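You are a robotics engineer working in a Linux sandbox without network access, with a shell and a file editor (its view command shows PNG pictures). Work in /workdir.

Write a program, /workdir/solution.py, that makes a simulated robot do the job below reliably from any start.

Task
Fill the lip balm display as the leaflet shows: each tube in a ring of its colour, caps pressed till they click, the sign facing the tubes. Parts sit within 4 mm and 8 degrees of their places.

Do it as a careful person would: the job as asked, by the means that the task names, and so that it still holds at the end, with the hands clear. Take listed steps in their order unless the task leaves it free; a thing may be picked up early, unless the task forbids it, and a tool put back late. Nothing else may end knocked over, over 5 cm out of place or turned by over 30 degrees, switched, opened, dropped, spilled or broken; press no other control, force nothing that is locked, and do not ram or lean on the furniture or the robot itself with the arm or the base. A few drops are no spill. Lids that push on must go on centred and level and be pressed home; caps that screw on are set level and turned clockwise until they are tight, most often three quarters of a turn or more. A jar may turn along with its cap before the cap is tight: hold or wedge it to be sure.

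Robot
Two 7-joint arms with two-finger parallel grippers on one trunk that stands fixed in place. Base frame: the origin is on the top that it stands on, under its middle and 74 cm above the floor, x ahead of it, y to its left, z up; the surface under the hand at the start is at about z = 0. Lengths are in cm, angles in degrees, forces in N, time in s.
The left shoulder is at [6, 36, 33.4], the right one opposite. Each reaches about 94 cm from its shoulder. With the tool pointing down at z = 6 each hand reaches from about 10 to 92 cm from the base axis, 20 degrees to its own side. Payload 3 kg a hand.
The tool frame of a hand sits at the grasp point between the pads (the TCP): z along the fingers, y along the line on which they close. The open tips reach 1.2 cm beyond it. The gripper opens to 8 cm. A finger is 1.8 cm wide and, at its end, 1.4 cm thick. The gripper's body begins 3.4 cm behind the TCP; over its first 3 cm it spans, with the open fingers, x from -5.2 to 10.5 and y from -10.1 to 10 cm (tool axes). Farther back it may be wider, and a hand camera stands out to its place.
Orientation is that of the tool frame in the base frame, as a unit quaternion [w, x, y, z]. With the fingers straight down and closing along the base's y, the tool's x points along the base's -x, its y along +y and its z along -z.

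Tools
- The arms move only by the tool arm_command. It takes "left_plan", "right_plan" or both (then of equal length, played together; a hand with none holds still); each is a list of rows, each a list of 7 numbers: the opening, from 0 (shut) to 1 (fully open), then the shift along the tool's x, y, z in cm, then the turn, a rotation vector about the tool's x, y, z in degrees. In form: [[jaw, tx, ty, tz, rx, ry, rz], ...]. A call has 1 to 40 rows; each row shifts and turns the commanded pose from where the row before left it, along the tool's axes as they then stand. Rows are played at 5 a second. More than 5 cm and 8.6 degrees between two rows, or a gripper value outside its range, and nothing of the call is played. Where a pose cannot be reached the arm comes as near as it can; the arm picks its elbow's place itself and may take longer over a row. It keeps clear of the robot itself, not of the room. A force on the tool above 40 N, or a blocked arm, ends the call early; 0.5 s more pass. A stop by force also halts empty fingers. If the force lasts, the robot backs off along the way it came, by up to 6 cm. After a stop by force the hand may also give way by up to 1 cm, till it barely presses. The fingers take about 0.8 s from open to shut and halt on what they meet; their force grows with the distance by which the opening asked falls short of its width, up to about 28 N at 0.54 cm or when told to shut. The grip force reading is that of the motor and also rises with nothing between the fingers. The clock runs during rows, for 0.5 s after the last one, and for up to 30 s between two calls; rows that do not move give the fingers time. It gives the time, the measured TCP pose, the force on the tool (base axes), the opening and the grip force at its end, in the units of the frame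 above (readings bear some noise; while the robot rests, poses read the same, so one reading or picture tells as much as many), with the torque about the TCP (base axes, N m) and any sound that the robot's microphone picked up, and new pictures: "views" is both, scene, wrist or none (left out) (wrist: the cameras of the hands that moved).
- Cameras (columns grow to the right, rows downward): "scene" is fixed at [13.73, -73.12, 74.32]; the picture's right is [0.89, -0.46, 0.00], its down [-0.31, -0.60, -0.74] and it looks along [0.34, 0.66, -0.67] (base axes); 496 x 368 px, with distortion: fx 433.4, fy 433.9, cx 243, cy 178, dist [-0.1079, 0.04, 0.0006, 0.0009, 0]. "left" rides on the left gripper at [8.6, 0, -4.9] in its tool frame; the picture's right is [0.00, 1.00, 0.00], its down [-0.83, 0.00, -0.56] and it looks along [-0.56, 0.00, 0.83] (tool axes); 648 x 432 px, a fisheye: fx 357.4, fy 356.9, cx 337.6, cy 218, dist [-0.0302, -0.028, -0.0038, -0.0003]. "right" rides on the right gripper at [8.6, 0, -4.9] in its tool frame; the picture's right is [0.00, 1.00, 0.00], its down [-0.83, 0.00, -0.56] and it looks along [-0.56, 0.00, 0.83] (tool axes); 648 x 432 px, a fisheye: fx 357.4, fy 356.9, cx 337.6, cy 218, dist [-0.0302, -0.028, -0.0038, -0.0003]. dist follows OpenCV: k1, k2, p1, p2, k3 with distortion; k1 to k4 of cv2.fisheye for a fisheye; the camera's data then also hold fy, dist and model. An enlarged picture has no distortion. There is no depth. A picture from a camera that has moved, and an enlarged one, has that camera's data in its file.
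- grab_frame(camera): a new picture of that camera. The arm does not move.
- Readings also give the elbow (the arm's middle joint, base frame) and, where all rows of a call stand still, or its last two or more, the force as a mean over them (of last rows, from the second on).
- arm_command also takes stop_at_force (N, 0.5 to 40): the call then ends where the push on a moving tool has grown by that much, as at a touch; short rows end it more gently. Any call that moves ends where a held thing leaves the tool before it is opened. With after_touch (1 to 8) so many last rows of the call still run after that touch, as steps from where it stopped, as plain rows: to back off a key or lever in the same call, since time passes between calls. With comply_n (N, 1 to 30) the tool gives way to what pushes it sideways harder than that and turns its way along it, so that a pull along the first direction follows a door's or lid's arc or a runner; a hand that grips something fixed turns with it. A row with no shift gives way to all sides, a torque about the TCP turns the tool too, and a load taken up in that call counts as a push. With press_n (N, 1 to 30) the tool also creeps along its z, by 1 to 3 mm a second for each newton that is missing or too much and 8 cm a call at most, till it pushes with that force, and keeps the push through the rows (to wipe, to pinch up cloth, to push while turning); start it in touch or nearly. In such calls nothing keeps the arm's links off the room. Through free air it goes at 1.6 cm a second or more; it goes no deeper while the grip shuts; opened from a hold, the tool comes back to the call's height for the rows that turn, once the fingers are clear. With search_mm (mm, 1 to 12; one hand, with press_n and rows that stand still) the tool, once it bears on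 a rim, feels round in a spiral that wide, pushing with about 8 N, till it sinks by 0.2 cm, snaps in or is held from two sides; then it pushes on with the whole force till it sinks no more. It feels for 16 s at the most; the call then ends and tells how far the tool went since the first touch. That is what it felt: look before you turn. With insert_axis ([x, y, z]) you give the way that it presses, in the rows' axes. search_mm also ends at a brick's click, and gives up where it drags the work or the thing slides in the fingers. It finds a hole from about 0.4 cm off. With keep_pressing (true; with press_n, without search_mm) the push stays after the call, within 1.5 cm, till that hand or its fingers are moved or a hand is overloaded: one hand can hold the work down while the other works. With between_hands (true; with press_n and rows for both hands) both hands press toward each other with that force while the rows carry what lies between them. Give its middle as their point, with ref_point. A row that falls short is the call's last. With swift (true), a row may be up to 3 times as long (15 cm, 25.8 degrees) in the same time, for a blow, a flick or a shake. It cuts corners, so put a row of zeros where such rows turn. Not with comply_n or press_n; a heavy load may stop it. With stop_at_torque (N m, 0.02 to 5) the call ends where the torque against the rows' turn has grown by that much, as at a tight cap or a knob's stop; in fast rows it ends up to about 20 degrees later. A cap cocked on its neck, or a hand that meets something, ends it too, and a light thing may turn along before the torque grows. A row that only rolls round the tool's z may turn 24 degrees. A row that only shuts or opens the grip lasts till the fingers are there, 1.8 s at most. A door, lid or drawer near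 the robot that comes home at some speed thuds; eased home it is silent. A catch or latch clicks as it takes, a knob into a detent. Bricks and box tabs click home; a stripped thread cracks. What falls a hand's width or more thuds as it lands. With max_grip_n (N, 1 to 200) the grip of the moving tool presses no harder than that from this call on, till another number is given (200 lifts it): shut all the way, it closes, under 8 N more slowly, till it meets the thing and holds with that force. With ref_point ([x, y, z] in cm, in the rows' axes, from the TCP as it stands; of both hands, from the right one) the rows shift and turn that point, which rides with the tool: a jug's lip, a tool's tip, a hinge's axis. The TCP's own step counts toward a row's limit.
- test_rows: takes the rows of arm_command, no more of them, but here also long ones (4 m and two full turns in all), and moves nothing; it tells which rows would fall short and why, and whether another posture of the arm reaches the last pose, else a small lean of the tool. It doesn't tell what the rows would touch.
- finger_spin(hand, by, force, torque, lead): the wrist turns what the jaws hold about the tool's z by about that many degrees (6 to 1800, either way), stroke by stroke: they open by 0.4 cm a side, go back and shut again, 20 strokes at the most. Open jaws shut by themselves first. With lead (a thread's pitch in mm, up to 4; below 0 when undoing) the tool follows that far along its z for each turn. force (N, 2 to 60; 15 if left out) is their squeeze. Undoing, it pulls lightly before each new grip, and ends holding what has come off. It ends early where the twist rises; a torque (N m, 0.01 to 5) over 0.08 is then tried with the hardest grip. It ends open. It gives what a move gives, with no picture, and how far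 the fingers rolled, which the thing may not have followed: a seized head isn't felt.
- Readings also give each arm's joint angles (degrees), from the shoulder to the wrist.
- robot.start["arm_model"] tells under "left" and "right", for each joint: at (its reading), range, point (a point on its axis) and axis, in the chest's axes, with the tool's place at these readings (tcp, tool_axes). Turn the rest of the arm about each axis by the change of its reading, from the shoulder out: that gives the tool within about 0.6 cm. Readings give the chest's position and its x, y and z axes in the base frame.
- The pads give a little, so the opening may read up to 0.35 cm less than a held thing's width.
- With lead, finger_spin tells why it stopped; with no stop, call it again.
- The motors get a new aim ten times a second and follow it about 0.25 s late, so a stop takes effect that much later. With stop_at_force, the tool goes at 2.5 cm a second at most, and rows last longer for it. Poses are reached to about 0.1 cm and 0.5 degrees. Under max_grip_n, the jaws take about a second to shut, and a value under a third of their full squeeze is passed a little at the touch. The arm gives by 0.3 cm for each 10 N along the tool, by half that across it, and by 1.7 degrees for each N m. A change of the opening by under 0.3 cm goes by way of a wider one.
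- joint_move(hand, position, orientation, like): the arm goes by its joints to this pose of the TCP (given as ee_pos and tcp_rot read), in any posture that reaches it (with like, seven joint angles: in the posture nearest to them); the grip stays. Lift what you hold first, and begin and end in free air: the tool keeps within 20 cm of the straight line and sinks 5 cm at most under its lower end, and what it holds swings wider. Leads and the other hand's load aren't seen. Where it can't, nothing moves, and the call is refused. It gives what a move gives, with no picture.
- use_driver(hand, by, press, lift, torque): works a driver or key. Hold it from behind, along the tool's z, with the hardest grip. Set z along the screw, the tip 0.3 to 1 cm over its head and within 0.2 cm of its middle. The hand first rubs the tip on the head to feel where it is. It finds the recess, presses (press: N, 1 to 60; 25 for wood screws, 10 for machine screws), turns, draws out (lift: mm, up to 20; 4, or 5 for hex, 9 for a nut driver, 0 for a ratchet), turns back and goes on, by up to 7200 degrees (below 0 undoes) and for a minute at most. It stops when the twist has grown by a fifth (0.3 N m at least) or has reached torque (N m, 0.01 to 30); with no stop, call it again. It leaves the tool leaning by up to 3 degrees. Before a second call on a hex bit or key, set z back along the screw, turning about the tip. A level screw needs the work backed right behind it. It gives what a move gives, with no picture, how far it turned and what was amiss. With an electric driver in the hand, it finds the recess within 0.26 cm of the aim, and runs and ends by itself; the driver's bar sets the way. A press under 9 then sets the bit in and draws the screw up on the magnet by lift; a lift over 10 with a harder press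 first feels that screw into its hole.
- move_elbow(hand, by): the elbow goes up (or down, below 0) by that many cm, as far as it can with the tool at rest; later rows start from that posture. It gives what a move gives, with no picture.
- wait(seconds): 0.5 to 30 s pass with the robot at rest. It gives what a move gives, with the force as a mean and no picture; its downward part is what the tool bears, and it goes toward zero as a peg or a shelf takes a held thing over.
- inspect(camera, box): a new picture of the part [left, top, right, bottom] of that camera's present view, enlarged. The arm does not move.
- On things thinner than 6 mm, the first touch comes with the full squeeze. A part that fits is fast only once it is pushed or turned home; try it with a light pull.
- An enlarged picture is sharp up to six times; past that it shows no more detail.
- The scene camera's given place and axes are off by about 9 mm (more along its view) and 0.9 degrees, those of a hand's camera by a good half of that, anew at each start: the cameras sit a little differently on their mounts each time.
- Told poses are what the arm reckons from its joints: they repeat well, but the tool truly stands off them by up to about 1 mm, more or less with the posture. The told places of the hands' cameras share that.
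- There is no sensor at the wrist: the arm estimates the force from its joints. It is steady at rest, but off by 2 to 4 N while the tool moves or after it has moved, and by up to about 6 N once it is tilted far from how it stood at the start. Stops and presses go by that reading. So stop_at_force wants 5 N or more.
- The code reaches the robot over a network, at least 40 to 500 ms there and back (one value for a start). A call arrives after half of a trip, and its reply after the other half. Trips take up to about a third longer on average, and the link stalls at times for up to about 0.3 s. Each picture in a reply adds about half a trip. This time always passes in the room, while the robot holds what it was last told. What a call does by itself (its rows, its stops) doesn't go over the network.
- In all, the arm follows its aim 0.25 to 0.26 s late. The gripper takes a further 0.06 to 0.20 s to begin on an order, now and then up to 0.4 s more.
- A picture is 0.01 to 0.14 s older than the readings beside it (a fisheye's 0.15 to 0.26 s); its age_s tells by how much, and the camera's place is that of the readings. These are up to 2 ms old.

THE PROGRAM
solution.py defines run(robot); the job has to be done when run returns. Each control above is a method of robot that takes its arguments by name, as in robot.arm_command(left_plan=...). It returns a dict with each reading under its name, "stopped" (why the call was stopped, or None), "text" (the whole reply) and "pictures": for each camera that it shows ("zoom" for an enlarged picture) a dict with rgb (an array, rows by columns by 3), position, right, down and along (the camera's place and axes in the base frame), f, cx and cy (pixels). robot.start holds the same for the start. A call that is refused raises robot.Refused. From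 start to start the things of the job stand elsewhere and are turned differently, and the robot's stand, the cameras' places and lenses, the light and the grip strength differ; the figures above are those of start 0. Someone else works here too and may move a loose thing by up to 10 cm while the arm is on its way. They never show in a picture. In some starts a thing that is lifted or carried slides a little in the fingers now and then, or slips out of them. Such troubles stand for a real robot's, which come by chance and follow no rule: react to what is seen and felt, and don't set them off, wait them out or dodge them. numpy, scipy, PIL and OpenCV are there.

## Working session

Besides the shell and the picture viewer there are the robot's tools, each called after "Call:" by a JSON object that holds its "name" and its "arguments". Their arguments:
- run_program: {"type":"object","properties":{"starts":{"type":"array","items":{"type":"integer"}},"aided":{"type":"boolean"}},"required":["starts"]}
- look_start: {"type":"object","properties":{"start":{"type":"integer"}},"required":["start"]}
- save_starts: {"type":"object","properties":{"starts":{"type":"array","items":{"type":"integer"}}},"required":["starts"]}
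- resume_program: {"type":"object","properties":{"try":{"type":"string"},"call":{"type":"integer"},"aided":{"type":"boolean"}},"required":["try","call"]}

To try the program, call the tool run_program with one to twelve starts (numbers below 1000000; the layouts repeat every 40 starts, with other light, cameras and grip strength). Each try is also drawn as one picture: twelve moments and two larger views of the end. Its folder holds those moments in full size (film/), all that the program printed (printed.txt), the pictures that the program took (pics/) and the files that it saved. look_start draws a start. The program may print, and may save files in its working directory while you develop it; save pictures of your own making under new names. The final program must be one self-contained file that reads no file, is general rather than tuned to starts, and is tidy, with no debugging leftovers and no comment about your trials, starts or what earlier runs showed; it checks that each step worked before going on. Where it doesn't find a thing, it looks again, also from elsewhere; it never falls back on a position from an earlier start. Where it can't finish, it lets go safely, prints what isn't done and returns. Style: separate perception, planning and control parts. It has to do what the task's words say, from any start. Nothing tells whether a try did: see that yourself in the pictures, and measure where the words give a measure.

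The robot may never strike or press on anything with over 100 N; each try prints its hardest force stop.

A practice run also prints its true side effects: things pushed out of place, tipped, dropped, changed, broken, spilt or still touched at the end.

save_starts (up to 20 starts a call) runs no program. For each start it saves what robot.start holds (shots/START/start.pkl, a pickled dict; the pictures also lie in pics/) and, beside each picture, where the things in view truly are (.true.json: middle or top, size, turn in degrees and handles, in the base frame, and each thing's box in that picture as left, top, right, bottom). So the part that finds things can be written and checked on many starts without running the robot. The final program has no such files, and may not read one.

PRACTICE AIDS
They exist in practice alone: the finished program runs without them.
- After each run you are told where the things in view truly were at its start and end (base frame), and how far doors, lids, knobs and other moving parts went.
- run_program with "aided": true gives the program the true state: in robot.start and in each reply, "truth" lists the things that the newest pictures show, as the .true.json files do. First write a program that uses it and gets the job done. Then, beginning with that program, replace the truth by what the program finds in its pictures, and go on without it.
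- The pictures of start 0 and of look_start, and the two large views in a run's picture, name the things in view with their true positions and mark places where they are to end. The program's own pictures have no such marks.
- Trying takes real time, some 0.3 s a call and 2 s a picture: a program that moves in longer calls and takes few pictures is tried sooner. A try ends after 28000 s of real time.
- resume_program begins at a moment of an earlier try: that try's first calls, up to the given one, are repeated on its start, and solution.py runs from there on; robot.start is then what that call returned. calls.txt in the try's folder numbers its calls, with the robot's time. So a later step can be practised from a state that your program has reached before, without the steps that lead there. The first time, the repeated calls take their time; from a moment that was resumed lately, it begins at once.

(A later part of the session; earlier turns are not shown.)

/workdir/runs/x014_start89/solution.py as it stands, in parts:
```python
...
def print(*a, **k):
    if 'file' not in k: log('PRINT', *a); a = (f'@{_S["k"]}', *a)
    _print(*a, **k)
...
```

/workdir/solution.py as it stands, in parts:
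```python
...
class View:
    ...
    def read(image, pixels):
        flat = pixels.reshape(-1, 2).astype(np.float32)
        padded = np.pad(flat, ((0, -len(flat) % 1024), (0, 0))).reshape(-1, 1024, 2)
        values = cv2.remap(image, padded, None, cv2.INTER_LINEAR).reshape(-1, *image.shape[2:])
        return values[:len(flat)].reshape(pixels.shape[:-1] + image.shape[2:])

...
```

```bash
cd /workdir/dev; cat src/3_planning.py
```

```text
# =============================================================================
# Planning
# =============================================================================

LENS = np.array([8.6, 0.0, -4.9])
SIGHT = np.array([-0.56, 0.0, 0.83])
TIGHT, ROOMY = 0.25, 1.3
OVER_PARTS = 6.5
WRIST_RADIUS = 6.5
HOVER = 8.0
RELEASE_SLACK = 0.6
EARLY_RELEASE = 0.9
SKEWS = {"tube": (0.0, 15.0, -15.0, 30.0, -30.0, 40.0, -40.0, 90.0, 75.0, 105.0),
         "cap": (0.0, 15.0, -15.0, 30.0, -30.0, 42.0, -42.0, 90.0, 75.0, 105.0, 60.0, 120.0)}
STATIONS = {"tube": ((0.7, 0.0), (0.0, 0.3), (-1.0, 0.6), (-2.0, 0.9)),  # off a lying part's middle, and the price
            "cap": ((0.2, 0.0), (-0.7, 2.0), (0.8, 2.0)), "ends": ((0.0, 0.0), (0.6, 2.0), (-0.6, 2.0))}
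SAFE_LEANS = {"tube": (0.0, 4.0), "cap": (0.0, 6.0, 12.0, 18.0)}
SIGN_REST = 0.35  # off the slot's middle, so that the sign stands against one wall and cannot topple


class Arm:
    """Kinematics of one arm, from the robot's own description of it."""

    def __init__(self, name, model, chest):
        self.name = name
        self.zero, self.limits = np.array(model["at"]), np.array(model["range"])
        self.points, self.axes = np.array(model["point"]) + chest, unit(np.array(model["axis"]))
        self.tcp, self.tool = np.array(model["tcp"]) + chest, np.array(model["tool_axes"]).T
        self.shoulder = self.points[0]
        self.side, self.sense = np.sign(self.shoulder[1]), np.sign(self.axes[0, 2])
        self.posture_at = lru_cache(maxsize=None)(self.solve)

    def column(self):
        x, y, z = self.shoulder
        return [Rod(np.array([x, y, 3.0]), UP, 8.0, 3.0), Rod(np.array([x, y, z / 2]), UP, 7.2, z / 2),
                Rod(self.shoulder, UP, 10.0, 7.0)]

    def guard(self):
        """The space round the column that the robot keeps the hands out of."""
        x, y, _ = self.shoulder
        return [Rod(np.array([x, y, 21.2]), UP, 10.15, 17.8), Rod(np.array([x, y, 2.0]), UP, 9.2, 2.0)]

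    def forward(self, joints):
        turns = turned(self.axes * (joints - self.zero)[:, None])
        axes, shift, points, directions = np.eye(3), np.zeros(3), [], []
        for turn, point, axis in zip(turns, self.points, self.axes):
            points.append(axes @ point + shift)
            directions.append(axes @ axis)
            axes = axes @ turn
            shift = points[-1] - axes @ point
        return axes @ self.tcp + shift, axes @ self.tool, np.array(points), np.array(directions)

    def polar(self, pose):
        """Radius and azimuth of the wrist about the arm's base, and the yaw from that azimuth."""
        offset = pose.at - 21.0 * pose.axes[:, 2] - self.shoulder
        azimuth = heading(offset)
        return np.hypot(*offset[:2]), azimuth, wrap(pose.yaw - azimuth, 45.0 * self.sense)

    def guess(self, pose):
        """A quick price for the wrist's twist and stretch; infinite where plainly out of reach."""
        radius, _, twist = self.polar(pose)
        twist = abs(twist - 45.0 * self.sense)
        if not 26.0 < radius < 81.0 or twist > 175.0:
            return np.inf
        return (twist / 200.0) ** 2 + 0.5 * ramp(radius, 34.0, 26.0) + 0.5 * ramp(radius, 70.0, 81.0)

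    def solve(self, x, y, z, yaw, pitch):
        pose = Pose(np.array([x, y, z], float), yaw, pitch)
        if not np.isfinite(self.guess(pose)):
            return None
        _, azimuth, twist = self.polar(pose)
        joints = np.array([self.sense * azimuth, 10.0, 0.0, 110.0, 0.0, 60.0, -self.sense * twist])
        low, high = self.limits.T + [[2.0], [-2.0]]
        low[3] = 42.0
        stiffness = np.array([1.0, 1.0, 0.3, 1.0, 1.0, 1.0, 1.0])
        worst = np.inf
        for _ in range(25):
            at, axes, points, directions = self.forward(joints)
            miss = np.r_[pose.at - at, 20.0 * Rotation.from_matrix(pose.axes @ axes.T).as_rotvec()]
            size = np.linalg.norm(miss)
            if size < 0.1:
                return joints
            if abs(size - worst) < 0.02 * size:
                break
            worst = size
            slopes = np.vstack([np.cross(directions, at - points).T, 20.0 * directions.T]) * stiffness
            step = np.degrees(stiffness * (slopes.T @ np.linalg.solve(slopes @ slopes.T + np.eye(6), miss)))
            joints = np.clip(joints + step * min(1.0, 30.0 / np.abs(step).max()), low, high)
        return None

    def posture(self, pose):
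        return self.posture_at(*np.rint(pose.at), round(wrap(pose.yaw)), round(pose.pitch))

    def strain(self, joints):
        """Grows as joints come near their ends or the arm near its full stretch."""
        margins = np.minimum(joints - self.limits[:, 0], self.limits[:, 1] - joints)
        return float(ramp(margins, 30.0, 5.0).sum() + ramp(joints[3], 70.0, 45.0) + abs(joints[2]) / 60.0)

    def wrist_points(self, joints):
        """Middles of balls of WRIST_RADIUS that cover the wrist and the end of the forearm."""
        at, axes, points, directions = self.forward(joints)
        forearm = np.linspace(points[3], points[4], 6)[3:]
        return np.vstack([forearm + 5.0 * directions[5], forearm - 5.0 * directions[5],
                          at - np.array([[20.0], [25.0]]) * axes[:, 2]])

    def sweep(self, start, goal, step=3.3):
        """Poses from start to goal, about a step apart, on a way that bends round the arm's base."""
        ends = np.array([[*self.polar(p), p.pitch, p.at[2], p.at[0] - 21.0 * p.axes[0, 2]] for p in (start, goal)])
        change = ends[1] - ends[0]
        count = max(norms(goal.at - start.at), np.hypot(change[1] + change[2], change[3]) / 2.4) / step
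        poses = []
        for radius, azimuth, twist, pitch, z, ahead in np.linspace(*ends, int(count) + 2)[1:]:
            wrist = self.shoulder + radius * direction(azimuth)
            wrist[0] = min(wrist[0], max(ahead, FAR_LIMIT - 13.0))
            pose = Pose(wrist, azimuth + twist, pitch)
            poses.append(pose.shifted(21.0 * pose.axes[:, 2]).at_height(z))
        return poses

    def drawn_in(self, pose):
        """A pose high up near this one, where the arm has room on all sides."""
        radius, azimuth, twist = self.polar(pose)
        azimuth = self.side * max(self.side * azimuth, -45.0)
        at = self.shoulder + np.clip(radius, 40.0, 50.0) * direction(azimuth)
        return Pose(at, azimuth + twist).at_height(31.0)

    def aside(self):
        """A pose out of the other arm's way."""
        return Pose(self.shoulder + 40.0 * direction(50.0 * self.side), 50.0 * self.side).at_height(32.0)


def robot_shapes(arms):
    """The arms' columns, and the stand between them."""
    stand = [Rod(2.5 * UP, UP, 5.5, 2.5), Rod(35.0 * UP, UP, 3.0, 35.0),
             Box(np.array([1.5, 0.0, 6.0]), np.eye(3), np.array([7.5, 3.0, 6.0]))]
    return stand + [shape for arm in arms for shape in arm.column()]


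@lru_cache(maxsize=None)
def finger_points(gap):
    points = []
    for z in spread(-3.4, 1.2, 0.46):
        half = np.array([np.interp(z, [-2.4, 0.0], [1.1, 0.9]), np.interp(z, [-2.4, 0.0], [1.3, 0.7]), 0.0])
        ring = Box(np.array([0.0, gap / 2 + half[1], z]), np.eye(3), half + [0, 0, 1e-3]).skin(0.45)
        ring = ring[ring[:, 2] > z]
        edge = (np.abs(ring[:, :2] - [0.0, gap / 2 + half[1]]) > half[:2] - 1e-6).any(1)
        points.append(ring if z > 1.1 else ring[edge])
    points = np.vstack(points)
    return np.vstack([points, points * [1, -1, 1]])


@lru_cache(maxsize=None)
def body_points():
    """The hand behind its fingers: palm, side box, camera and its stalk, last link."""
    boxes = (((-2.1, -10.2, -7.0), (2.1, 10.2, -3.4)), ((-3.2, -10.2, -11.0), (3.2, 10.2, -7.0)),
             ((-5.2, -1.9, -8.4), (-2.1, 1.9, -4.6)), ((7.2, -1.5, -8.6), (9.6, 1.5, -4.9)),
             ((3.0, -1.5, -10.5), (7.2, 1.5, -7.2)))
    shapes = [Box((np.add(a, b)) / 2, np.eye(3), np.subtract(b, a) / 2) for a, b in boxes]
    shapes.append(Box(np.array([9.33, 0.0, -7.0]), about_y(-34.0), np.array([1.4, 1.5, 1.6])))
    shapes.append(Rod(np.array([0.0, 0.0, -16.0]), UP, 5.0, 5.0))
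    points = np.vstack([shape.skin(0.7) for shape in shapes])
    return points[np.min([shape.distance(points) for shape in shapes], axis=0) > -1e-3]


def crowding(rooms):
    """The price of having so little room; infinite where it is too little."""
    return np.where(rooms >= TIGHT, 2.0 * ramp(rooms, ROOMY, TIGHT), np.inf)


class Cloud:
    """Points that ride with the tool, in bunches for quick tests of many poses."""

    def __init__(self, points):
        cells = np.unique(np.floor(points / 2.4), axis=0, return_inverse=True)[1].ravel()
        bunches = [points[cells == k] for k in range(cells.max() + 1)]
        size = max(len(bunch) for bunch in bunches)
        self.points = np.array([np.resize(bunch, (size, 3)) for bunch in bunches])
        self.middles = (self.points.max(1) + self.points.min(1)) / 2
        self.radii = norms(self.points - self.middles[:, None]).max(1)

    def distances(self, poses, shapes, limit):
        """For each pose the distance to the nearest shape, or limit if that is less."""
        at, axes = np.array([p.at for p in poses]), np.array([p.axes for p in poses])
        middles = at[:, None] + self.middles @ axes.transpose(0, 2, 1)
        best = np.full(len(poses), float(limit))
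        for shape in shapes:
            if norms(at - shape.centre).min() < shape.span + 22.0:
                rough = shape.distance(middles)
                best = np.minimum(best, (rough + self.radii).min(1))
                k, bunch = np.nonzero((rough - self.radii < best[:, None]) & (best[:, None] > 0.0))
                if len(k):
                    points = at[k, None] + self.points[bunch] @ axes[k].transpose(0, 2, 1)
                    np.minimum.at(best, k, shape.distance(points).min(1))
        return best


@lru_cache(maxsize=None)
def hand_clouds(gap):
    return Cloud(finger_points(gap)), Cloud(body_points())


def in_hand(thing, at, axes):
    return thing.moved(axes.T, -axes.T @ at)


def holding_pose(load, centre, yaw, lean=0.0):
    """The tool pose that has the load's middle at centre, its axis leaning by lean."""
    axis = FINGERS_DOWN @ load.axis
    pose = Pose(centre, yaw, wrap(lean - np.degrees(np.arctan2(axis[0], axis[2]))))
    return pose.shifted(-pose.axes @ load.centre)


def lowest(shape):
    return float(shape.skin(1.0)[:, 2].min())


def squared(thing, pose):
    """The thing in the tool's frame once the pads have closed on it and squared it."""
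    load = in_hand(thing, pose.at, pose.axes)
    if load.kind == "sign":
        return load
    keep = np.array([0, 1, 0]) if abs(load.axis[1]) > 0.8 else np.array([1, 0, 1])
    return replace(load, centre=load.centre * [1, 0, 1], axis=unit(load.axis * keep))


def width_across(load):
    """The width along the closing line of a thing that is given in the tool's frame."""
    if load.kind == "sign":
        return 2 * SIGN_HALF[1]
    along = min(abs(load.axis[1]), 1.0)
    return LENGTH[load.kind] * along + 2 * RADIUS[load.kind] * np.sqrt(1.0 - along ** 2)


@dataclass(eq=False)
class Grasp:
    arm: Arm
    thing: object
    pose: Pose
    gap: float
    cost: float
    entry: np.ndarray = None

    @property
    def load(self):
        return squared(self.thing, self.pose)

    def following(self, thing):
        """The tool's pose for the same hold on the thing where it now is."""
        if thing.kind == "sign":
            turn = thing.yaw - self.thing.yaw
        else:
            turn = heading(thing.axis) - heading(self.thing.axis) if abs(thing.axis[2]) < 0.9 else 0.0
        at = thing.centre + about_z(turn) @ (self.pose.at - self.thing.centre)
        return Pose(at, self.pose.yaw + wrap(turn), self.pose.pitch).at_height(self.pose.at[2])

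    @property
    def above(self):
        """Where the last stretch begins, with the fingers clear of the thing."""
        return self.pose.shifted(self.entry)


@dataclass(eq=False)
class Transfer:
    """A grasp, and the tool's pose when it lets go: in the seat, or on a free spot."""
    grasp: Grasp
    goal: Pose
    cost: float
    seats: bool


class Planner:
    """Chooses grasps, places and ways that are in reach and touch nothing."""

    def __init__(self, arms, scene):
        self.arms, self.scene = arms, scene
        self.guards = [shape for arm in arms for shape in arm.guard()]

    def rooms(self, poses, gap, obstacles, held=None, limit=ROOMY):
        """For each pose the room round the hand; below 0 where it comes too near the floor."""
        fingers, body = hand_clouds(round(gap, 1))
        floors = [Box(-UP * 50.0, np.eye(3), np.array([500.0, 500.0, 50.0]))] + self.scene.trays
        rooms = np.minimum(fingers.distances(poses, obstacles + self.guards, limit),
                           body.distances(poses, obstacles + self.guards + ([held] if held else []), limit))
        grounded = (fingers.distances(poses, floors, 0.2) < 0.1) | (body.distances(poses, floors, 0.3) < 0.25)
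        return np.where(grounded, -1.0, rooms)

    def effort(self, arm, poses):
        """How hard these poses are for the arm, or None where one is out of its reach."""
        others = [s for s in self.scene.large() + [beyond_work()] if norms(s.centre[:2] - arm.shoulder[:2]) > 1.0]
        effort = 0.0
        for pose in poses:
            joints = arm.posture(pose)
            if joints is None:
                return None
            wrist = arm.wrist_points(joints)
            if min(wrist[:, 2].min() - 3.0, *(s.distance(wrist).min() for s in others)) < WRIST_RADIUS:
                return None
            apart = min(norms(wrist - other.shoulder).min() for other in self.arms if other is not arm)
            if apart < 19.0:
                return None
            effort = max(effort, arm.strain(joints) + 1.5 * ramp(apart, 34.0, 21.0) + ramp(apart, 23.0, 19.0))
        return effort

    def best_in_reach(self, arm, poses, costs, count=2):
        """(cost, index) of the cheapest few poses that the arm reaches, also hovering over them."""
        found = []
        guesses = costs + np.array([arm.guess(pose) for pose in poses])
        for k in np.argsort(guesses):
            if len(found) == count or not np.isfinite(guesses[k]):
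                break
            for price, way_out in ((0.0, UP), (1.0, -poses[k].axes[:, 2])):
                effort = self.effort(arm, [poses[k], poses[k].shifted(HOVER * way_out)])
                if effort is not None:
                    found.append((guesses[k] + effort + price, k))
                    break
        return found

    @staticmethod
    def hidden_shares(poses, target, shapes):
        """For each pose, how much of a small target other things hide from the camera."""
        eyes = np.array([pose.at + pose.axes @ LENS for pose in poses])[:, None, None]
        points = (target + np.vstack([np.eye(3), -np.eye(3)]) * 0.8)[:, None]
        rays = points + np.linspace(0.05, 0.9, 24)[:, None] * (eyes - points)
< truncated lines 325-372 >
...bs(skew - 90.0)) / 15.0 + endwise
                         + (abs(righting - 47.0) / 15.0 if righting > 30.0 else abs(pitch) / 30.0))
                along = direction(yaw) if endwise else thing.axis
                for station, extra in STATIONS["ends" if endwise else thing.kind]:
                    pad = thing.centre + station * along
                    pad = pad + max(0.0, floor + reach_below(pitch) - pad[2]) * UP
                    yield price + extra, lambda a=(pad, yaw, pitch): [around(*a)]

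    def grasps(self, thing, poses, price, arms, leeway):
        """The best few of these poses for each arm that touch nothing else and are in reach."""
        arms = [arm for arm in arms if any(np.isfinite(arm.guess(pose)) for pose in poses)]
        if not arms:
            return []
        obstacles = self.scene.obstacles(but=thing, leeway=leeway)
        width = width_across(in_hand(thing, poses[0].at, poses[0].axes))
        gaps = width + np.array([1.6, 0.6 if leeway else 0.8])
        shut = np.min([hand_clouds(round(gap, 1))[0].distances(poses, obstacles, ROOMY) + 0.1
                       for gap in spread(width_across(squared(thing, poses[0])), width, 1.5)], axis=0)
        costs = np.array([crowding(np.minimum(self.rooms(poses, gap, obstacles, thing.shape), shut)) + extra
                          for gap, extra in zip(gaps, (0.0, 0.5))])
        cost = price + costs.min(0)
        if thing.kind != "sign" and np.isfinite(cost).any():
            raised = [pose.shifted(3.0 * UP) for pose in poses]
            cost += 2.0 * self.hidden_shares(raised, thing.centre + 0.5 * UP, self.scene.solids(but=thing))
        grasps = [Grasp(arm, thing, poses[k], gaps[costs[:, k].argmin()], total)
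                  for arm in arms for total, k in self.best_in_reach(arm, poses, cost)]
        return [grasp for grasp in grasps if self.find_entry(grasp, obstacles)]

    def find_entry(self, grasp, obstacles):
        """Have a grasp come straight down, or on a slant where a column is too near. Tells whether it can."""
        thing, pose = grasp.thing, grasp.pose
        tips = (pose.at + finger_points(round(grasp.gap, 1)) @ pose.axes.T)[:, 2].min()
        rise = thing.shape.skin(1.0)[:, 2].max() - tips + 0.8
        for slant in (0.0, 2.0, 3.5):
            grasp.entry = rise * UP + slant * np.sign(pose.pitch) * direction(pose.yaw)
            way = [pose.shifted(share * grasp.entry) for share in (0.33, 0.67, 1.0)]
            if (self.rooms(way[-1:], grasp.gap, [])[0] > (0.6 if slant < 3.0 else TIGHT)
                    and (not slant or self.rooms(way, grasp.gap, obstacles).min() > TIGHT)
                    and self.effort(grasp.arm, [grasp.above.shifted(5.0 * UP)]) is not None):
                return True
        return False

    # --- Places ---

    def seatings(self, arm, load, seat, ring, count=2):
        """(cost, pose) for the tool when it lets go of the load in its seat, the best first.

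        Where the hand has no room so low, a tube is let go once its foot is in the ring.
        """
        if load.kind == "sign":
            yaws, obstacles = [seat.yaw + 180.0 * (load.axes[0, 0] > 0)], self.scene.obstacles(self.scene.sign)
        else:
            yaws, obstacles = self.scene.block.yaw + np.arange(0.0, 360.0, 10.0), self.scene.obstacles(ring=ring)
        for short in (0.0, EARLY_RELEASE) if load.kind == "tube" else (0.0,):
            poses = [holding_pose(load, seat.centre + short * UP, yaw) for yaw in yaws]
            costs = crowding(self.rooms(poses, width_across(load) + RELEASE_SLACK, obstacles)) + 5.0 * short
            if load.kind != "sign":
                costs += 3.0 * self.hidden_shares([pose.shifted(4.0 * UP) for pose in poses],
                                                  seat.foot + (HOLE_DEPTH + 0.85) * UP,
                                                  self.scene.large() + self.scene.fitted(ring))
            found = sorted(self.best_in_reach(arm, poses, costs, count))
            if found:
                return [(cost, poses[k]) for cost, k in found]
        return []

    def free_spots(self, thing):
        """Open places on the bare table, the best first: roomy ones that both arms reach."""
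        spots = lattice(np.arange(16.0, 59.0, 2.0), np.arange(-54.0, 55.0, 2.0), [1.0])
        obstacles = self.scene.obstacles(but=thing) + self.scene.trays
        room = np.min([shape.distance(spots) for shape in obstacles], axis=0)
        tall = np.min([shape.distance(spots + 6.0 * UP) for shape in obstacles], axis=0)
        radii = np.array([norms(spots[:, :2] - arm.shoulder[:2]) for arm in self.arms])
        awkward = (ramp(radii, 36.0, 28.0) + ramp(radii, 66.0, 76.0)).sum(0)
        away = norms(spots - thing.centre)
        merit = np.minimum(room, 6.0) + 0.5 * np.minimum(tall, 12.0) - 4.0 * awkward - 0.03 * away
        chosen = []
        for k in np.argsort(-merit):
            if len(chosen) < 30 and room[k] > 2.0 and radii[:, k].min() > 22.0 and all(
                    norms(spots[k] - other) > 4.0 for other in chosen):
                chosen.append(spots[k])
        return [spot * [1, 1, 0] for spot in chosen]

    def rests(self, load, upright):
        """(price, pose) for the tool when the load stands, or else lies, on the table at the origin."""
        level, endwise = holding_pose(load, np.zeros(3), 0.0).pitch, abs(load.axis[1]) > 0.8
        if upright:
            leans = [] if endwise else [-np.sign(level) * lean for lean in SAFE_LEANS[load.kind]]
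        else:
            leans = [-level] if endwise else sorted((90.0, -90.0, 70.0, -70.0, 110.0, -110.0),
                                                    key=lambda a: abs(wrap(level + a)) + 2.0 * abs(abs(a) - 90.0))
        for lean in leans:
            pose = holding_pose(load, np.zeros(3), 0.0, lean)
            pose = pose.shifted(-lowest(load.moved(pose.axes, pose.at).shape) * UP)
            for fall in (0.0,) if upright else (0.0, 0.3, 0.6, 0.9):
                if -50.0 < pose.pitch < 65.0 and self.rooms([pose.shifted([-99.0, 0.0, fall])], 3.0, [])[0] >= 0:
                    yield abs(lean) / 12.0 if upright else fall, pose.shifted(fall * UP)
                    break

    def placing(self, arm, load, thing, upright):
        """(cost, pose) that stands the load on a free spot, or lays it where it can be stood up. Else None."""
        obstacles, cargo = self.scene.obstacles(but=thing), Cloud(load.shape.skin(0.7))
        spots = self.free_spots(thing)
        for price, rest in self.rests(load, upright):
            found = []
            for rank, spot in enumerate(spots):
                poses = [Pose(spot + about_z(yaw) @ rest.at, yaw, rest.pitch) for yaw in np.arange(0.0, 360.0, 15.0)]
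                rooms = np.minimum(self.rooms(poses, width_across(load) + 1.6, obstacles, limit=2.0),
                                   cargo.distances(poses, obstacles, 2.0))
                costs = price + crowding(rooms - 0.5)
                if not upright and np.isfinite(costs).any():
                    costs += self.righting_costs([load.moved(pose.axes, pose.at) for pose in poses], obstacles)
                found += [(cost, poses[k]) for cost, k in self.best_in_reach(arm, poses, costs, 1)]
                if any(cost < price + 1.5 + 0.15 * rank for cost, _ in found):
                    break
            if found:
                return min(found, key=lambda pair: pair[0])
        return None

    def set_down(self, arm, load, thing):
        """A pose that stands the load up on a free spot, else one that lays it there, else None."""
        found = self.placing(arm, load, thing, True) or self.placing(arm, load, thing, False)
        return found and found[1]

    def righting_costs(self, parts, obstacles):
        """For each of these lying parts, how hard it is to take it so that it can be stood up."""
        best = np.full(len(parts), 8.0)
        for price, side, pitch in ((0.0, 0.0, 47.0), (1.0, 180.0, -30.0)):
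            poses = [Pose(part.centre * [1, 1, 0] + 1.7 * UP, heading(part.axis) + side, pitch) for part in parts]
            costs = price + crowding(self.rooms(poses, 3.2, obstacles, limit=2.0) - 0.7)
            for k, arm in product(np.flatnonzero(costs < best), self.arms):
                effort = self.effort(arm, [poses[k], poses[k].shifted(HOVER * UP)])
                best[k] = best[k] if effort is None else min(best[k], costs[k] + effort)
        return best

    def transfers(self, things, seat, ring, refused):
        """Ways to get one of the things into the seat, or else to a free spot, the best first."""
        styles = sorted(((price, thing, poses) for thing in things for price, poses in self.styles(thing)),
                        key=lambda style: style[0])
        ends = {}

        def end_of(way, arm, load, thing):
            if way == "seat":
                return next(iter(self.seatings(arm, load, seat, ring)), None)
            return self.placing(arm, load, thing, way == "stand")

        def by(way, price, thing, poses, leeway):
            if way == "seat" and not (thing.kind == "sign" or thing.upright and price < 2.2):
                return []
            poses = poses()
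            load = squared(thing, poses[0])
            key = (way, thing, *np.round([*load.centre, *load.axis, poses[0].yaw * (thing.kind == "sign")], 1))
            if way != "seat" and not any(self.rests(load, way == "stand")):
                return []
            able = [arm for arm in self.arms if ends.get((arm, key), True)]
            grasps = self.grasps(thing, poses, price, able, leeway)
            for arm in {grasp.arm for grasp in grasps if (grasp.arm, key) not in ends}:
                ends[arm, key] = end_of(way, arm, load, thing)
            return [Transfer(grasp, end[1], grasp.cost + end[0], way == "seat")
                    for grasp in grasps if (end := ends[grasp.arm, key])]

        ways = ["seat"] * bool(seat) + ["stand", "lay"] * (things[0].kind != "sign") if things else []
        for leeway, way in product((0.0, 0.25, 0.7), ways):
            found, enough = [], np.inf
            for style in styles:
                if style[0] > enough:
                    break
                found += [transfer for transfer in by(way, *style, leeway) if not refused(transfer)]
                if found:
                    enough = min(enough, style[0] + min(1.0, min(t.grasp.cost for t in found) - style[0]) - 0.2)
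            if found:
                return sorted(found, key=lambda transfer: transfer.cost)
        return []

    # --- Ways ---

    def arch(self, arm, start, goal, gap, load, berth):
        """Legs from start to goal: up, across at the least safe height, and down."""
        clouds, obstacles = hand_clouds(round(gap, 1)), self.scene.obstacles()
        pairs = [(cloud, obstacles + self.guards) for cloud in clouds]
        pairs += [(Cloud(load.shape.skin(0.7)), obstacles)] if load else []
        short = norms((goal.at - start.at)[:2]) < 8.0 and abs(wrap(goal.yaw - start.yaw)) < 12.0
        below = [Box(-UP * 50.0, np.eye(3), np.array([500.0, 500.0, 50.0 + (2.0 if short else OVER_PARTS)]))]
        if not short:
            below += [Yielding(shape, -berth) for shape in self.scene.fitted() + self.scene.small()]
            below += [Yielding(self.scene.sign.shape, -2.0 * berth)] if self.scene.sign else []
        for height in np.arange(min(start.at[2], goal.at[2]), 36.0, 1.5):
            first, last = (pose.at_height(max(height, pose.at[2])) for pose in (start, goal))
            needed = [min(1.2, 0.8 * cloud.distances([first, last], shapes, 1.5).min()) for cloud, shapes in pairs]
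            if min(needed) > (0.3 if berth else 0.18) and all(
                    cloud.distances(arm.sweep(first, last, step), shapes + below, 1.3).min() > room
                    for step in (3.3, 0.6) for (cloud, shapes), room in zip(pairs, needed)):
                return [[first], arm.sweep(first, last), [goal]]
        return None

    def route(self, arm, start, goal, gap, load):
        """Legs from start to goal, if need be by way of poses high up and drawn in."""
        first, last = arm.drawn_in(start), arm.drawn_in(goal)
        for berth in (1.5, 0.0):
            legs = self.arch(arm, start, goal, gap, load, berth)
            if legs:
                return legs
            away, back = (self.arch(arm, *ends, gap, load, berth) for ends in ((start, first), (last, goal)))
            if away and back:
                return away + [arm.sweep(first, last)] + back
        return None

    def shows(self, pose, thing):
        """Whether the camera has a small thing in its picture from this pose, with nothing before it."""
        framed = angle_between((thing.centre - pose.at) @ pose.axes - LENS, SIGHT) < 29.0
        return framed and self.hidden_shares([pose], thing.centre + 0.5 * UP, self.scene.solids(but=thing))[0] < 0.4

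    def lookout(self, grasp):
        """A pose above a grasp from which the camera looks steeply down on the thing, or None."""
        if grasp.thing.kind == "sign":
            return grasp.pose.shifted(HOVER * UP)
        lean = ramp(grasp.pose.pitch, 25.0, 0.0)
        poses = [grasp.pose.shifted(rise * UP + lean * back * direction(grasp.pose.yaw))
                 for back, rise in product((5.0, 2.5, 0.0), (7.0, 9.0, 12.0))]
        rooms = self.rooms(poses, grasp.gap, self.scene.obstacles())
        return next((pose for pose, room in zip(poses, rooms) if room >= ROOMY and self.shows(pose, grasp.thing)
                     and self.effort(grasp.arm, [pose]) is not None), None)

    @staticmethod
    def aimed(target, yaw, pitch, distance):
        """The tool pose whose camera looks at target from that distance."""
        pose = Pose(target, yaw, pitch)
        return pose.shifted(-pose.axes @ (LENS + distance * SIGHT))

    def viewpoints(self, arm, target, distances, count, yaws=range(0, 360, 20), pitches=(0.0, 20.0, -20.0)):
        """Poses with a free view of target, each as unlike those before it as the arm allows."""
        poses = [self.aimed(target, *way) for way in product(yaws, pitches, distances)]
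        rooms = self.rooms(poses, 8.0, self.scene.obstacles(), limit=2.5)
        hidden = self.hidden_shares(poses, target, [s for s in self.scene.large() if s.distance(target) > 0.85])
        rated = [(self.effort(arm, [pose]), pose) for pose, fit in zip(poses, (rooms > 2.0) & (hidden < 0.4)) if fit]
        rated = sorted(((effort + (pose.pitch < -18.0), pose) for effort, pose in rated if effort is not None),
                       key=lambda pair: pair[0])
        poses = [pose for k, (effort, pose) in enumerate(rated) if effort < 0.8 or k < count]
        chosen = poses[:1]
        while len(chosen) < min(count, len(poses)):
            chosen.append(max(poses, key=lambda p: min(
                np.linalg.norm(p.axes - c.axes) + 0.02 * norms(p.at - c.at) for c in chosen)))
        return chosen
```

```bash
cd /workdir/dev; sed -n 322,380p src/3_planning.py; cat tdrop.py; cat build.py; nproc
```

```text
        eyes = np.array([pose.at + pose.axes @ LENS for pose in poses])[:, None, None]
        points = (target + np.vstack([np.eye(3), -np.eye(3)]) * 0.8)[:, None]
        rays = points + np.linspace(0.05, 0.9, 24)[:, None] * (eyes - points)
        hidden = np.zeros(rays.shape[:2], bool)
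        for shape in shapes:
            if shape.distance(target) < 10.0:
                hidden |= shape.distance(rays).min(-1) < 0.0
        return hidden.mean(1)

    # --- Grasps ---

    @staticmethod
    def styles(thing):
        """Ways to hold a thing: the price of their awkwardness, and their poses."""
        def around(pad, yaw, pitch):
            pose = Pose(pad, yaw, pitch)
            return pose.shifted(-PAD_MIDDLE * pose.axes[:, 2])

        def reach_below(pitch):
            return 0.9 * (np.cos(np.radians(pitch)) + abs(np.sin(np.radians(pitch))))

        def pad_depth(pitch, ahead):
            """How far a pad reaches down at a point so far ahead of its middle."""
            sine, cosine = abs(np.sin(np.radians(pitch))) + 1e-6, np.cos(np.radians(pitch))
            return min((0.9 - ahead * sine) / cosine, (0.9 + ahead * cosine) / sine)

        def all_round(pad, off, pitch):
            return [around(pad + off * direction(yaw), yaw, pitch) for yaw in np.arange(0.0, 360.0, 10.0)]

        if thing.kind == "sign":
            for depth, yaw, pitch in product((2.5, 1.6), (0.0, 180.0), (0.0, 10.0, -10.0, 20.0, -20.0)):
                pad = thing.centre + (SIGN_HALF[2] - depth) * thing.axis
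                yield abs(pitch) / 10.0 + 2.5 - depth, lambda a=(pad, thing.yaw + yaw, pitch): [around(*a)]
        elif abs(thing.axis[2]) > 0.9:
            heights = (3.9, 4.35, 2.9) if thing.kind == "tube" else (1.4, 1.7, 2.0, 2.3, 2.6)
            pitches = (0.0, 10.0, 20.0, 30.0, 40.0, 50.0, 55.0, 58.0, 60.0, -10.0, -20.0, -30.0, -35.0, -40.0, -45.0)
            for pitch, (rank, height), back in product(pitches, enumerate(heights), (0.0, 0.35, -0.35, 0.7)):
                height = max(height, reach_below(pitch) + 0.3)
                touch = LENGTH[thing.kind] - height + pad_depth(pitch, back)
                if touch > 0.38 and not (back < 0.0 and abs(pitch) > 25.0 or back > 0.5 and abs(pitch) < 25.0):
                    price = 0.6 * rank if thing.kind == "tube" else np.interp(touch, [0.4, 1.0, 1.6], [4.0, 0.6, 0.0])
                    price += 8.0 * min(abs(back), 0.45) + abs(pitch - (0.0 if thing.upright else 45.0)) / 15.0
                    pad = thing.centre + (height - LENGTH[thing.kind] / 2) * UP
                    yield price, lambda a=(pad, np.copysign(1.0, pitch) * back, pitch): all_round(*a)
        else:
            pitches = (0.0, 15.0, -15.0, 25.0, -25.0, -33.0, -37.0, 35.0, 45.0, 50.0)
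            floor = lowest(thing.shape) + (0.2 if lowest(thing.shape) < TRAY_RIM else TIGHT + 0.12)
            for skew, side, pitch in product(SKEWS[thing.kind], (0.0, 180.0), pitches):
                yaw, endwise = heading(thing.axis) + side + skew, abs(skew) > 45.0
                righting = 0.0 if endwise else pitch if side == 0.0 else -pitch
                price = (min(abs(skew), abs(skew - 90.0)) / 15.0 + endwise
                         + (abs(righting - 47.0) / 15.0 if righting > 30.0 else abs(pitch) / 30.0))
                along = direction(yaw) if endwise else thing.axis
                for station, extra in STATIONS["ends" if endwise else thing.kind]:
                    pad = thing.centre + station * along
                    pad = pad + max(0.0, floor + reach_below(pitch) - pad[2]) * UP
                    yield price + extra, lambda a=(pad, yaw, pitch): [around(*a)]

    def grasps(self, thing, poses, price, arms, leeway):
from rp import *
import copy
SC=pickle.load(open('scenes.pkl','rb')); names=sorted(SC)
ARMS=arms_of(names[0])
import os
ON=os.environ.get('ON')
def case(seed,kind='tube'):
    rng=np.random.default_rng(seed); d=names[seed%len(names)]; sc=copy.deepcopy(SC[d])
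    steps=[s for s in Job.STEPS if s[0]!='sign']; ks=[k for k,s in enumerate(steps) if s[0]==kind]; k=rng.choice(ks)
    for kd,ring in steps[:k]:
        c=sc.like(sc.seat(kd,ring))
        if c: sc.loose.remove(c[0])
        sc.note_fitted(kd,ring,True)
    ring=steps[k][1]; seat=sc.seat(kind,ring); c=sc.like(seat)
    if not c: return None
    p=c[0]; sc.loose.remove(p)
    obs=sc.obstacles()
    for _ in range(500):
        at=p.centre+rng.uniform(0,1)*(seat.centre-p.centre)+rng.normal(0,6,3)
        at[2]=sc.floor(at[None])[0]+RADIUS[kind]
        q=Part(kind,p.colour,at,direction(rng.uniform(0,360)),1.0,True)
        if ON:
            at=sc.block.place([rng.uniform(-10,10),rng.uniform(-6.3,6.3),0]); ax=[q.axis,UP,-UP][rng.choice(3,p=[.6,.2,.2] if kind=='cap' else [.9,.1,0])]
            q=Part(kind,p.colour,sc.resting(kind,at[None],ax[None])[0]+.01*UP,ax,1.0,True)
            if abs(sc.floor(at[None])[0]-lowest(q.shape))>.1: continue
        sk=q.shape.skin(.4)
        if min(s.distance(sk).min() for s in obs)>0.0 and 13<at[0]<62 and min(norms(at[:2]-a.shoulder[:2]) for a in ARMS)>11: break
    sc.loose.append(q)
    return d,sc,q,seat,ring
def chain(seed,kind):
    c=case(seed,kind)
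    if c is None: return None
    d,sc,q,seat,ring=c; pl=Planner(ARMS,sc); out=[]; t0=time.time(); q0=q
    for n in range(6):
        tr=pl.transfers([q],seat,ring,lambda t:False)
        if not tr: out.append('FAIL'); break
        t=tr[0]; g=t.grasp
        if t.seats: out.append('seat'); break
        sc.loose.remove(q); q=g.load.moved(t.goal.axes,t.goal.at)
        if q.axis[2]>.9: q=replace(q,axis=UP,centre=np.r_[q.centre[:2],LENGTH[kind]/2])
        elif abs(q.axis[2])<.9: q=replace(q,axis=unit(q.axis*[1,1,0]),centre=np.r_[q.centre[:2],RADIUS[kind]])
        sc.loose.append(q); out.append(f'{g.arm.name[0]}{g.pose.pitch:.0f}g{g.gap:.1f}>{t.goal.pitch:.0f}{"U" if q.upright else "L"}')
    else: out.append('LOOP')
    room=min(s.distance(q0.shape.skin(.4)).min() for s in sc.obstacles(but=q))
    print(seed,d[-3:],ring,*((((q0.centre-sc.block.origin)@about_z(sc.block.yaw)).round(1),round(wrap(heading(q0.axis)-sc.block.yaw)),round(q0.axis[2])) if ON else (q0.centre[:2].round(0),round(heading(q0.axis)))),f'room{room:.1f}',' '.join(out),f'{time.time()-t0:.0f}s',flush=True)
    return out
if __name__=='__main__':
    from multiprocessing import Pool
    kind=sys.argv[1]; seeds=range(int(sys.argv[2]),int(sys.argv[3])) if len(sys.argv)==4 else map(int,sys.argv[3:])
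    with Pool(2) as P: R=[r for r in P.starmap(chain,[(s,kind) for s in seeds],1) if r]
    print(Counter((r[-1],len(r)-1) for r in R))
import glob,sys
def source(extra=()):
    return ''.join(open(f).read() for f in sorted(glob.glob('/workdir/dev/src/*.py')))+''.join(open('/workdir/dev/'+f).read() for f in extra)
def lib():
    open('/workdir/dev/sol.py','w').write(source())
if __name__=='__main__':
    lib(); open('/workdir/solution.py','w').write(source(sys.argv[1:]))
2
```

```bash
cd /workdir/dev; export OMP_NUM_THREADS=1; python -c "import build; build.lib()"; time python tdrop.py cap 0 60 > a.txt; tail -1 a.txt; cp -r src bak/src_031pre; sed -i 's/30.0, -30.0, 42.0, -42.0, 90.0, 75.0, 105.0, 60.0, 120.0/30.0, -30.0, 90.0, 75.0, 105.0, 60.0, 120.0/' src/3_planning.py; python -c "import build; build.lib()"; time python tdrop.py cap 0 60 > b.txt; tail -1 b.txt; grep -E "FAIL|LOOP" a.txt b.txt
```

```text
Counter({('seat', 1): 31, ('seat', 2): 24, ('FAIL', 0): 5})
Counter({('seat', 1): 30, ('seat', 2): 25, ('FAIL', 0): 5})
a.txt:13 259 6 [44. -2.] -19 room0.1 FAIL 16s
a.txt:15 262 6 [ 42. -10.] -79 room0.0 FAIL 16s
a.txt:40 240 3 [ 50. -10.] 40 room0.3 FAIL 12s
a.txt:47 248 0 [ 15. -21.] 115 room2.8 FAIL 15s
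a.txt:48 266 0 [37.  6.] 38 room0.3 FAIL 15s
a.txt:Counter({('seat', 1): 31, ('seat', 2): 24, ('FAIL', 0): 5})
b.txt:13 259 6 [44. -2.] -19 room0.1 FAIL 11s
b.txt:15 262 6 [ 42. -10.] -79 room0.0 FAIL 12s
b.txt:40 240 3 [ 50. -10.] 40 room0.3 FAIL 10s
b.txt:47 248 0 [ 15. -21.] 115 room2.8 FAIL 13s
b.txt:48 266 0 [37.  6.] 38 room0.3 FAIL 14s
b.txt:Counter({('seat', 1): 30, ('seat', 2): 25, ('FAIL', 0): 5})
real	1m35.363s
user	3m8.138s
sys	0m0.277s

real	1m19.453s
user	2m36.953s
sys	0m0.202s
```

```bash
cd /workdir/dev; export OMP_NUM_THREADS=1; sed -n 15,17p src/3_planning.py; python build.py; awk 'length>120' ../solution.py | wc -l; python -m pyflakes ../solution.py 2>&1 | head; python -c "
import ast,re
s=open('/workdir/solution.py').read(); t=ast.parse(s)
names=[n.name for n in ast.walk(t) if isinstance(n,(ast.FunctionDef,ast.ClassDef))]
for n in t.body:
    if isinstance(n,ast.Assign):
        for x in ast.walk(n.targets[0]):
            if isinstance(x,ast.Name): names.append(x.id)
print([n for n in set(names) if len(re.findall(r'\b'+n+r'\b',s))<2])
"; cp ../solution.py bak/solution_032.py; diff bak/solution_030.py ../solution.py; ls ../runs | tail -3
```

```text
SKEWS = {"tube": (0.0, 15.0, -15.0, 30.0, -30.0, 40.0, -40.0, 90.0, 75.0, 105.0),
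         "cap": (0.0, 15.0, -15.0, 30.0, -30.0, 90.0, 75.0, 105.0, 60.0, 120.0)}
STATIONS = {"tube": ((0.7, 0.0), (0.0, 0.3), (-1.0, 0.6), (-2.0, 0.9)),  # off a lying part's middle, and the price
0
python3.13: No module named pyflakes
['__getattr__', 'run']
46c46
< LEAFLET_LEAN, LEAFLET_LENGTH = 26.8, 30.0
---
> LEAFLET_LEAN, LEAFLET_WIDTH, LEAFLET_LENGTH = 26.8, 42.0, 30.0
997,1003c997,1001
<     strip = np.stack([np.full_like(across, depth[on_line].mean() + 0.8), across, 0 * across], 1) @ axes.T
<     stretch = ndimage.binary_closing((white > 0)[Grid.cell(strip)] | (count < 0.5)[Grid.cell(strip)], np.ones(12))
<     labels = ndimage.label(stretch)[0]
<     votes = labels[np.clip(np.searchsorted(across, points[on_line] @ axes[:2, 1]), 0, len(across) - 1)]
<     ends = across[labels == np.bincount(votes[votes > 0], minlength=2).argmax()][[0, -1]]
<     foot = axes @ [depth[on_line].mean(), ends.mean(), 0.0]
<     half = np.array([7.0, np.ptp(ends) / 2 + 0.5, LEAFLET_LENGTH / 2])
---
>     strip = Grid.cell(lattice([depth[on_line].mean() + 0.8], across, [0.0]) @ axes.T)
>     stretch = np.pad(np.ones(int(LEAFLET_WIDTH / Grid.STEP) + 1), 4, constant_values=-1.0)
>     fits = np.convolve(white[strip] - bare[strip], stretch, "same")
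>     foot = axes @ [depth[on_line].mean(), across[fits > fits.max() - 0.5].mean(), 0.0]
>     half = np.array([7.0, LEAFLET_WIDTH / 2 + 0.5, LEAFLET_LENGTH / 2])
1170c1168
<          "cap": (0.0, 15.0, -15.0, 30.0, -30.0, 42.0, -42.0, 90.0, 75.0, 105.0, 60.0, 120.0)}
---
>          "cap": (0.0, 15.0, -15.0, 30.0, -30.0, 90.0, 75.0, 105.0, 60.0, 120.0)}
030_start308
030_start309
x014_start89
```

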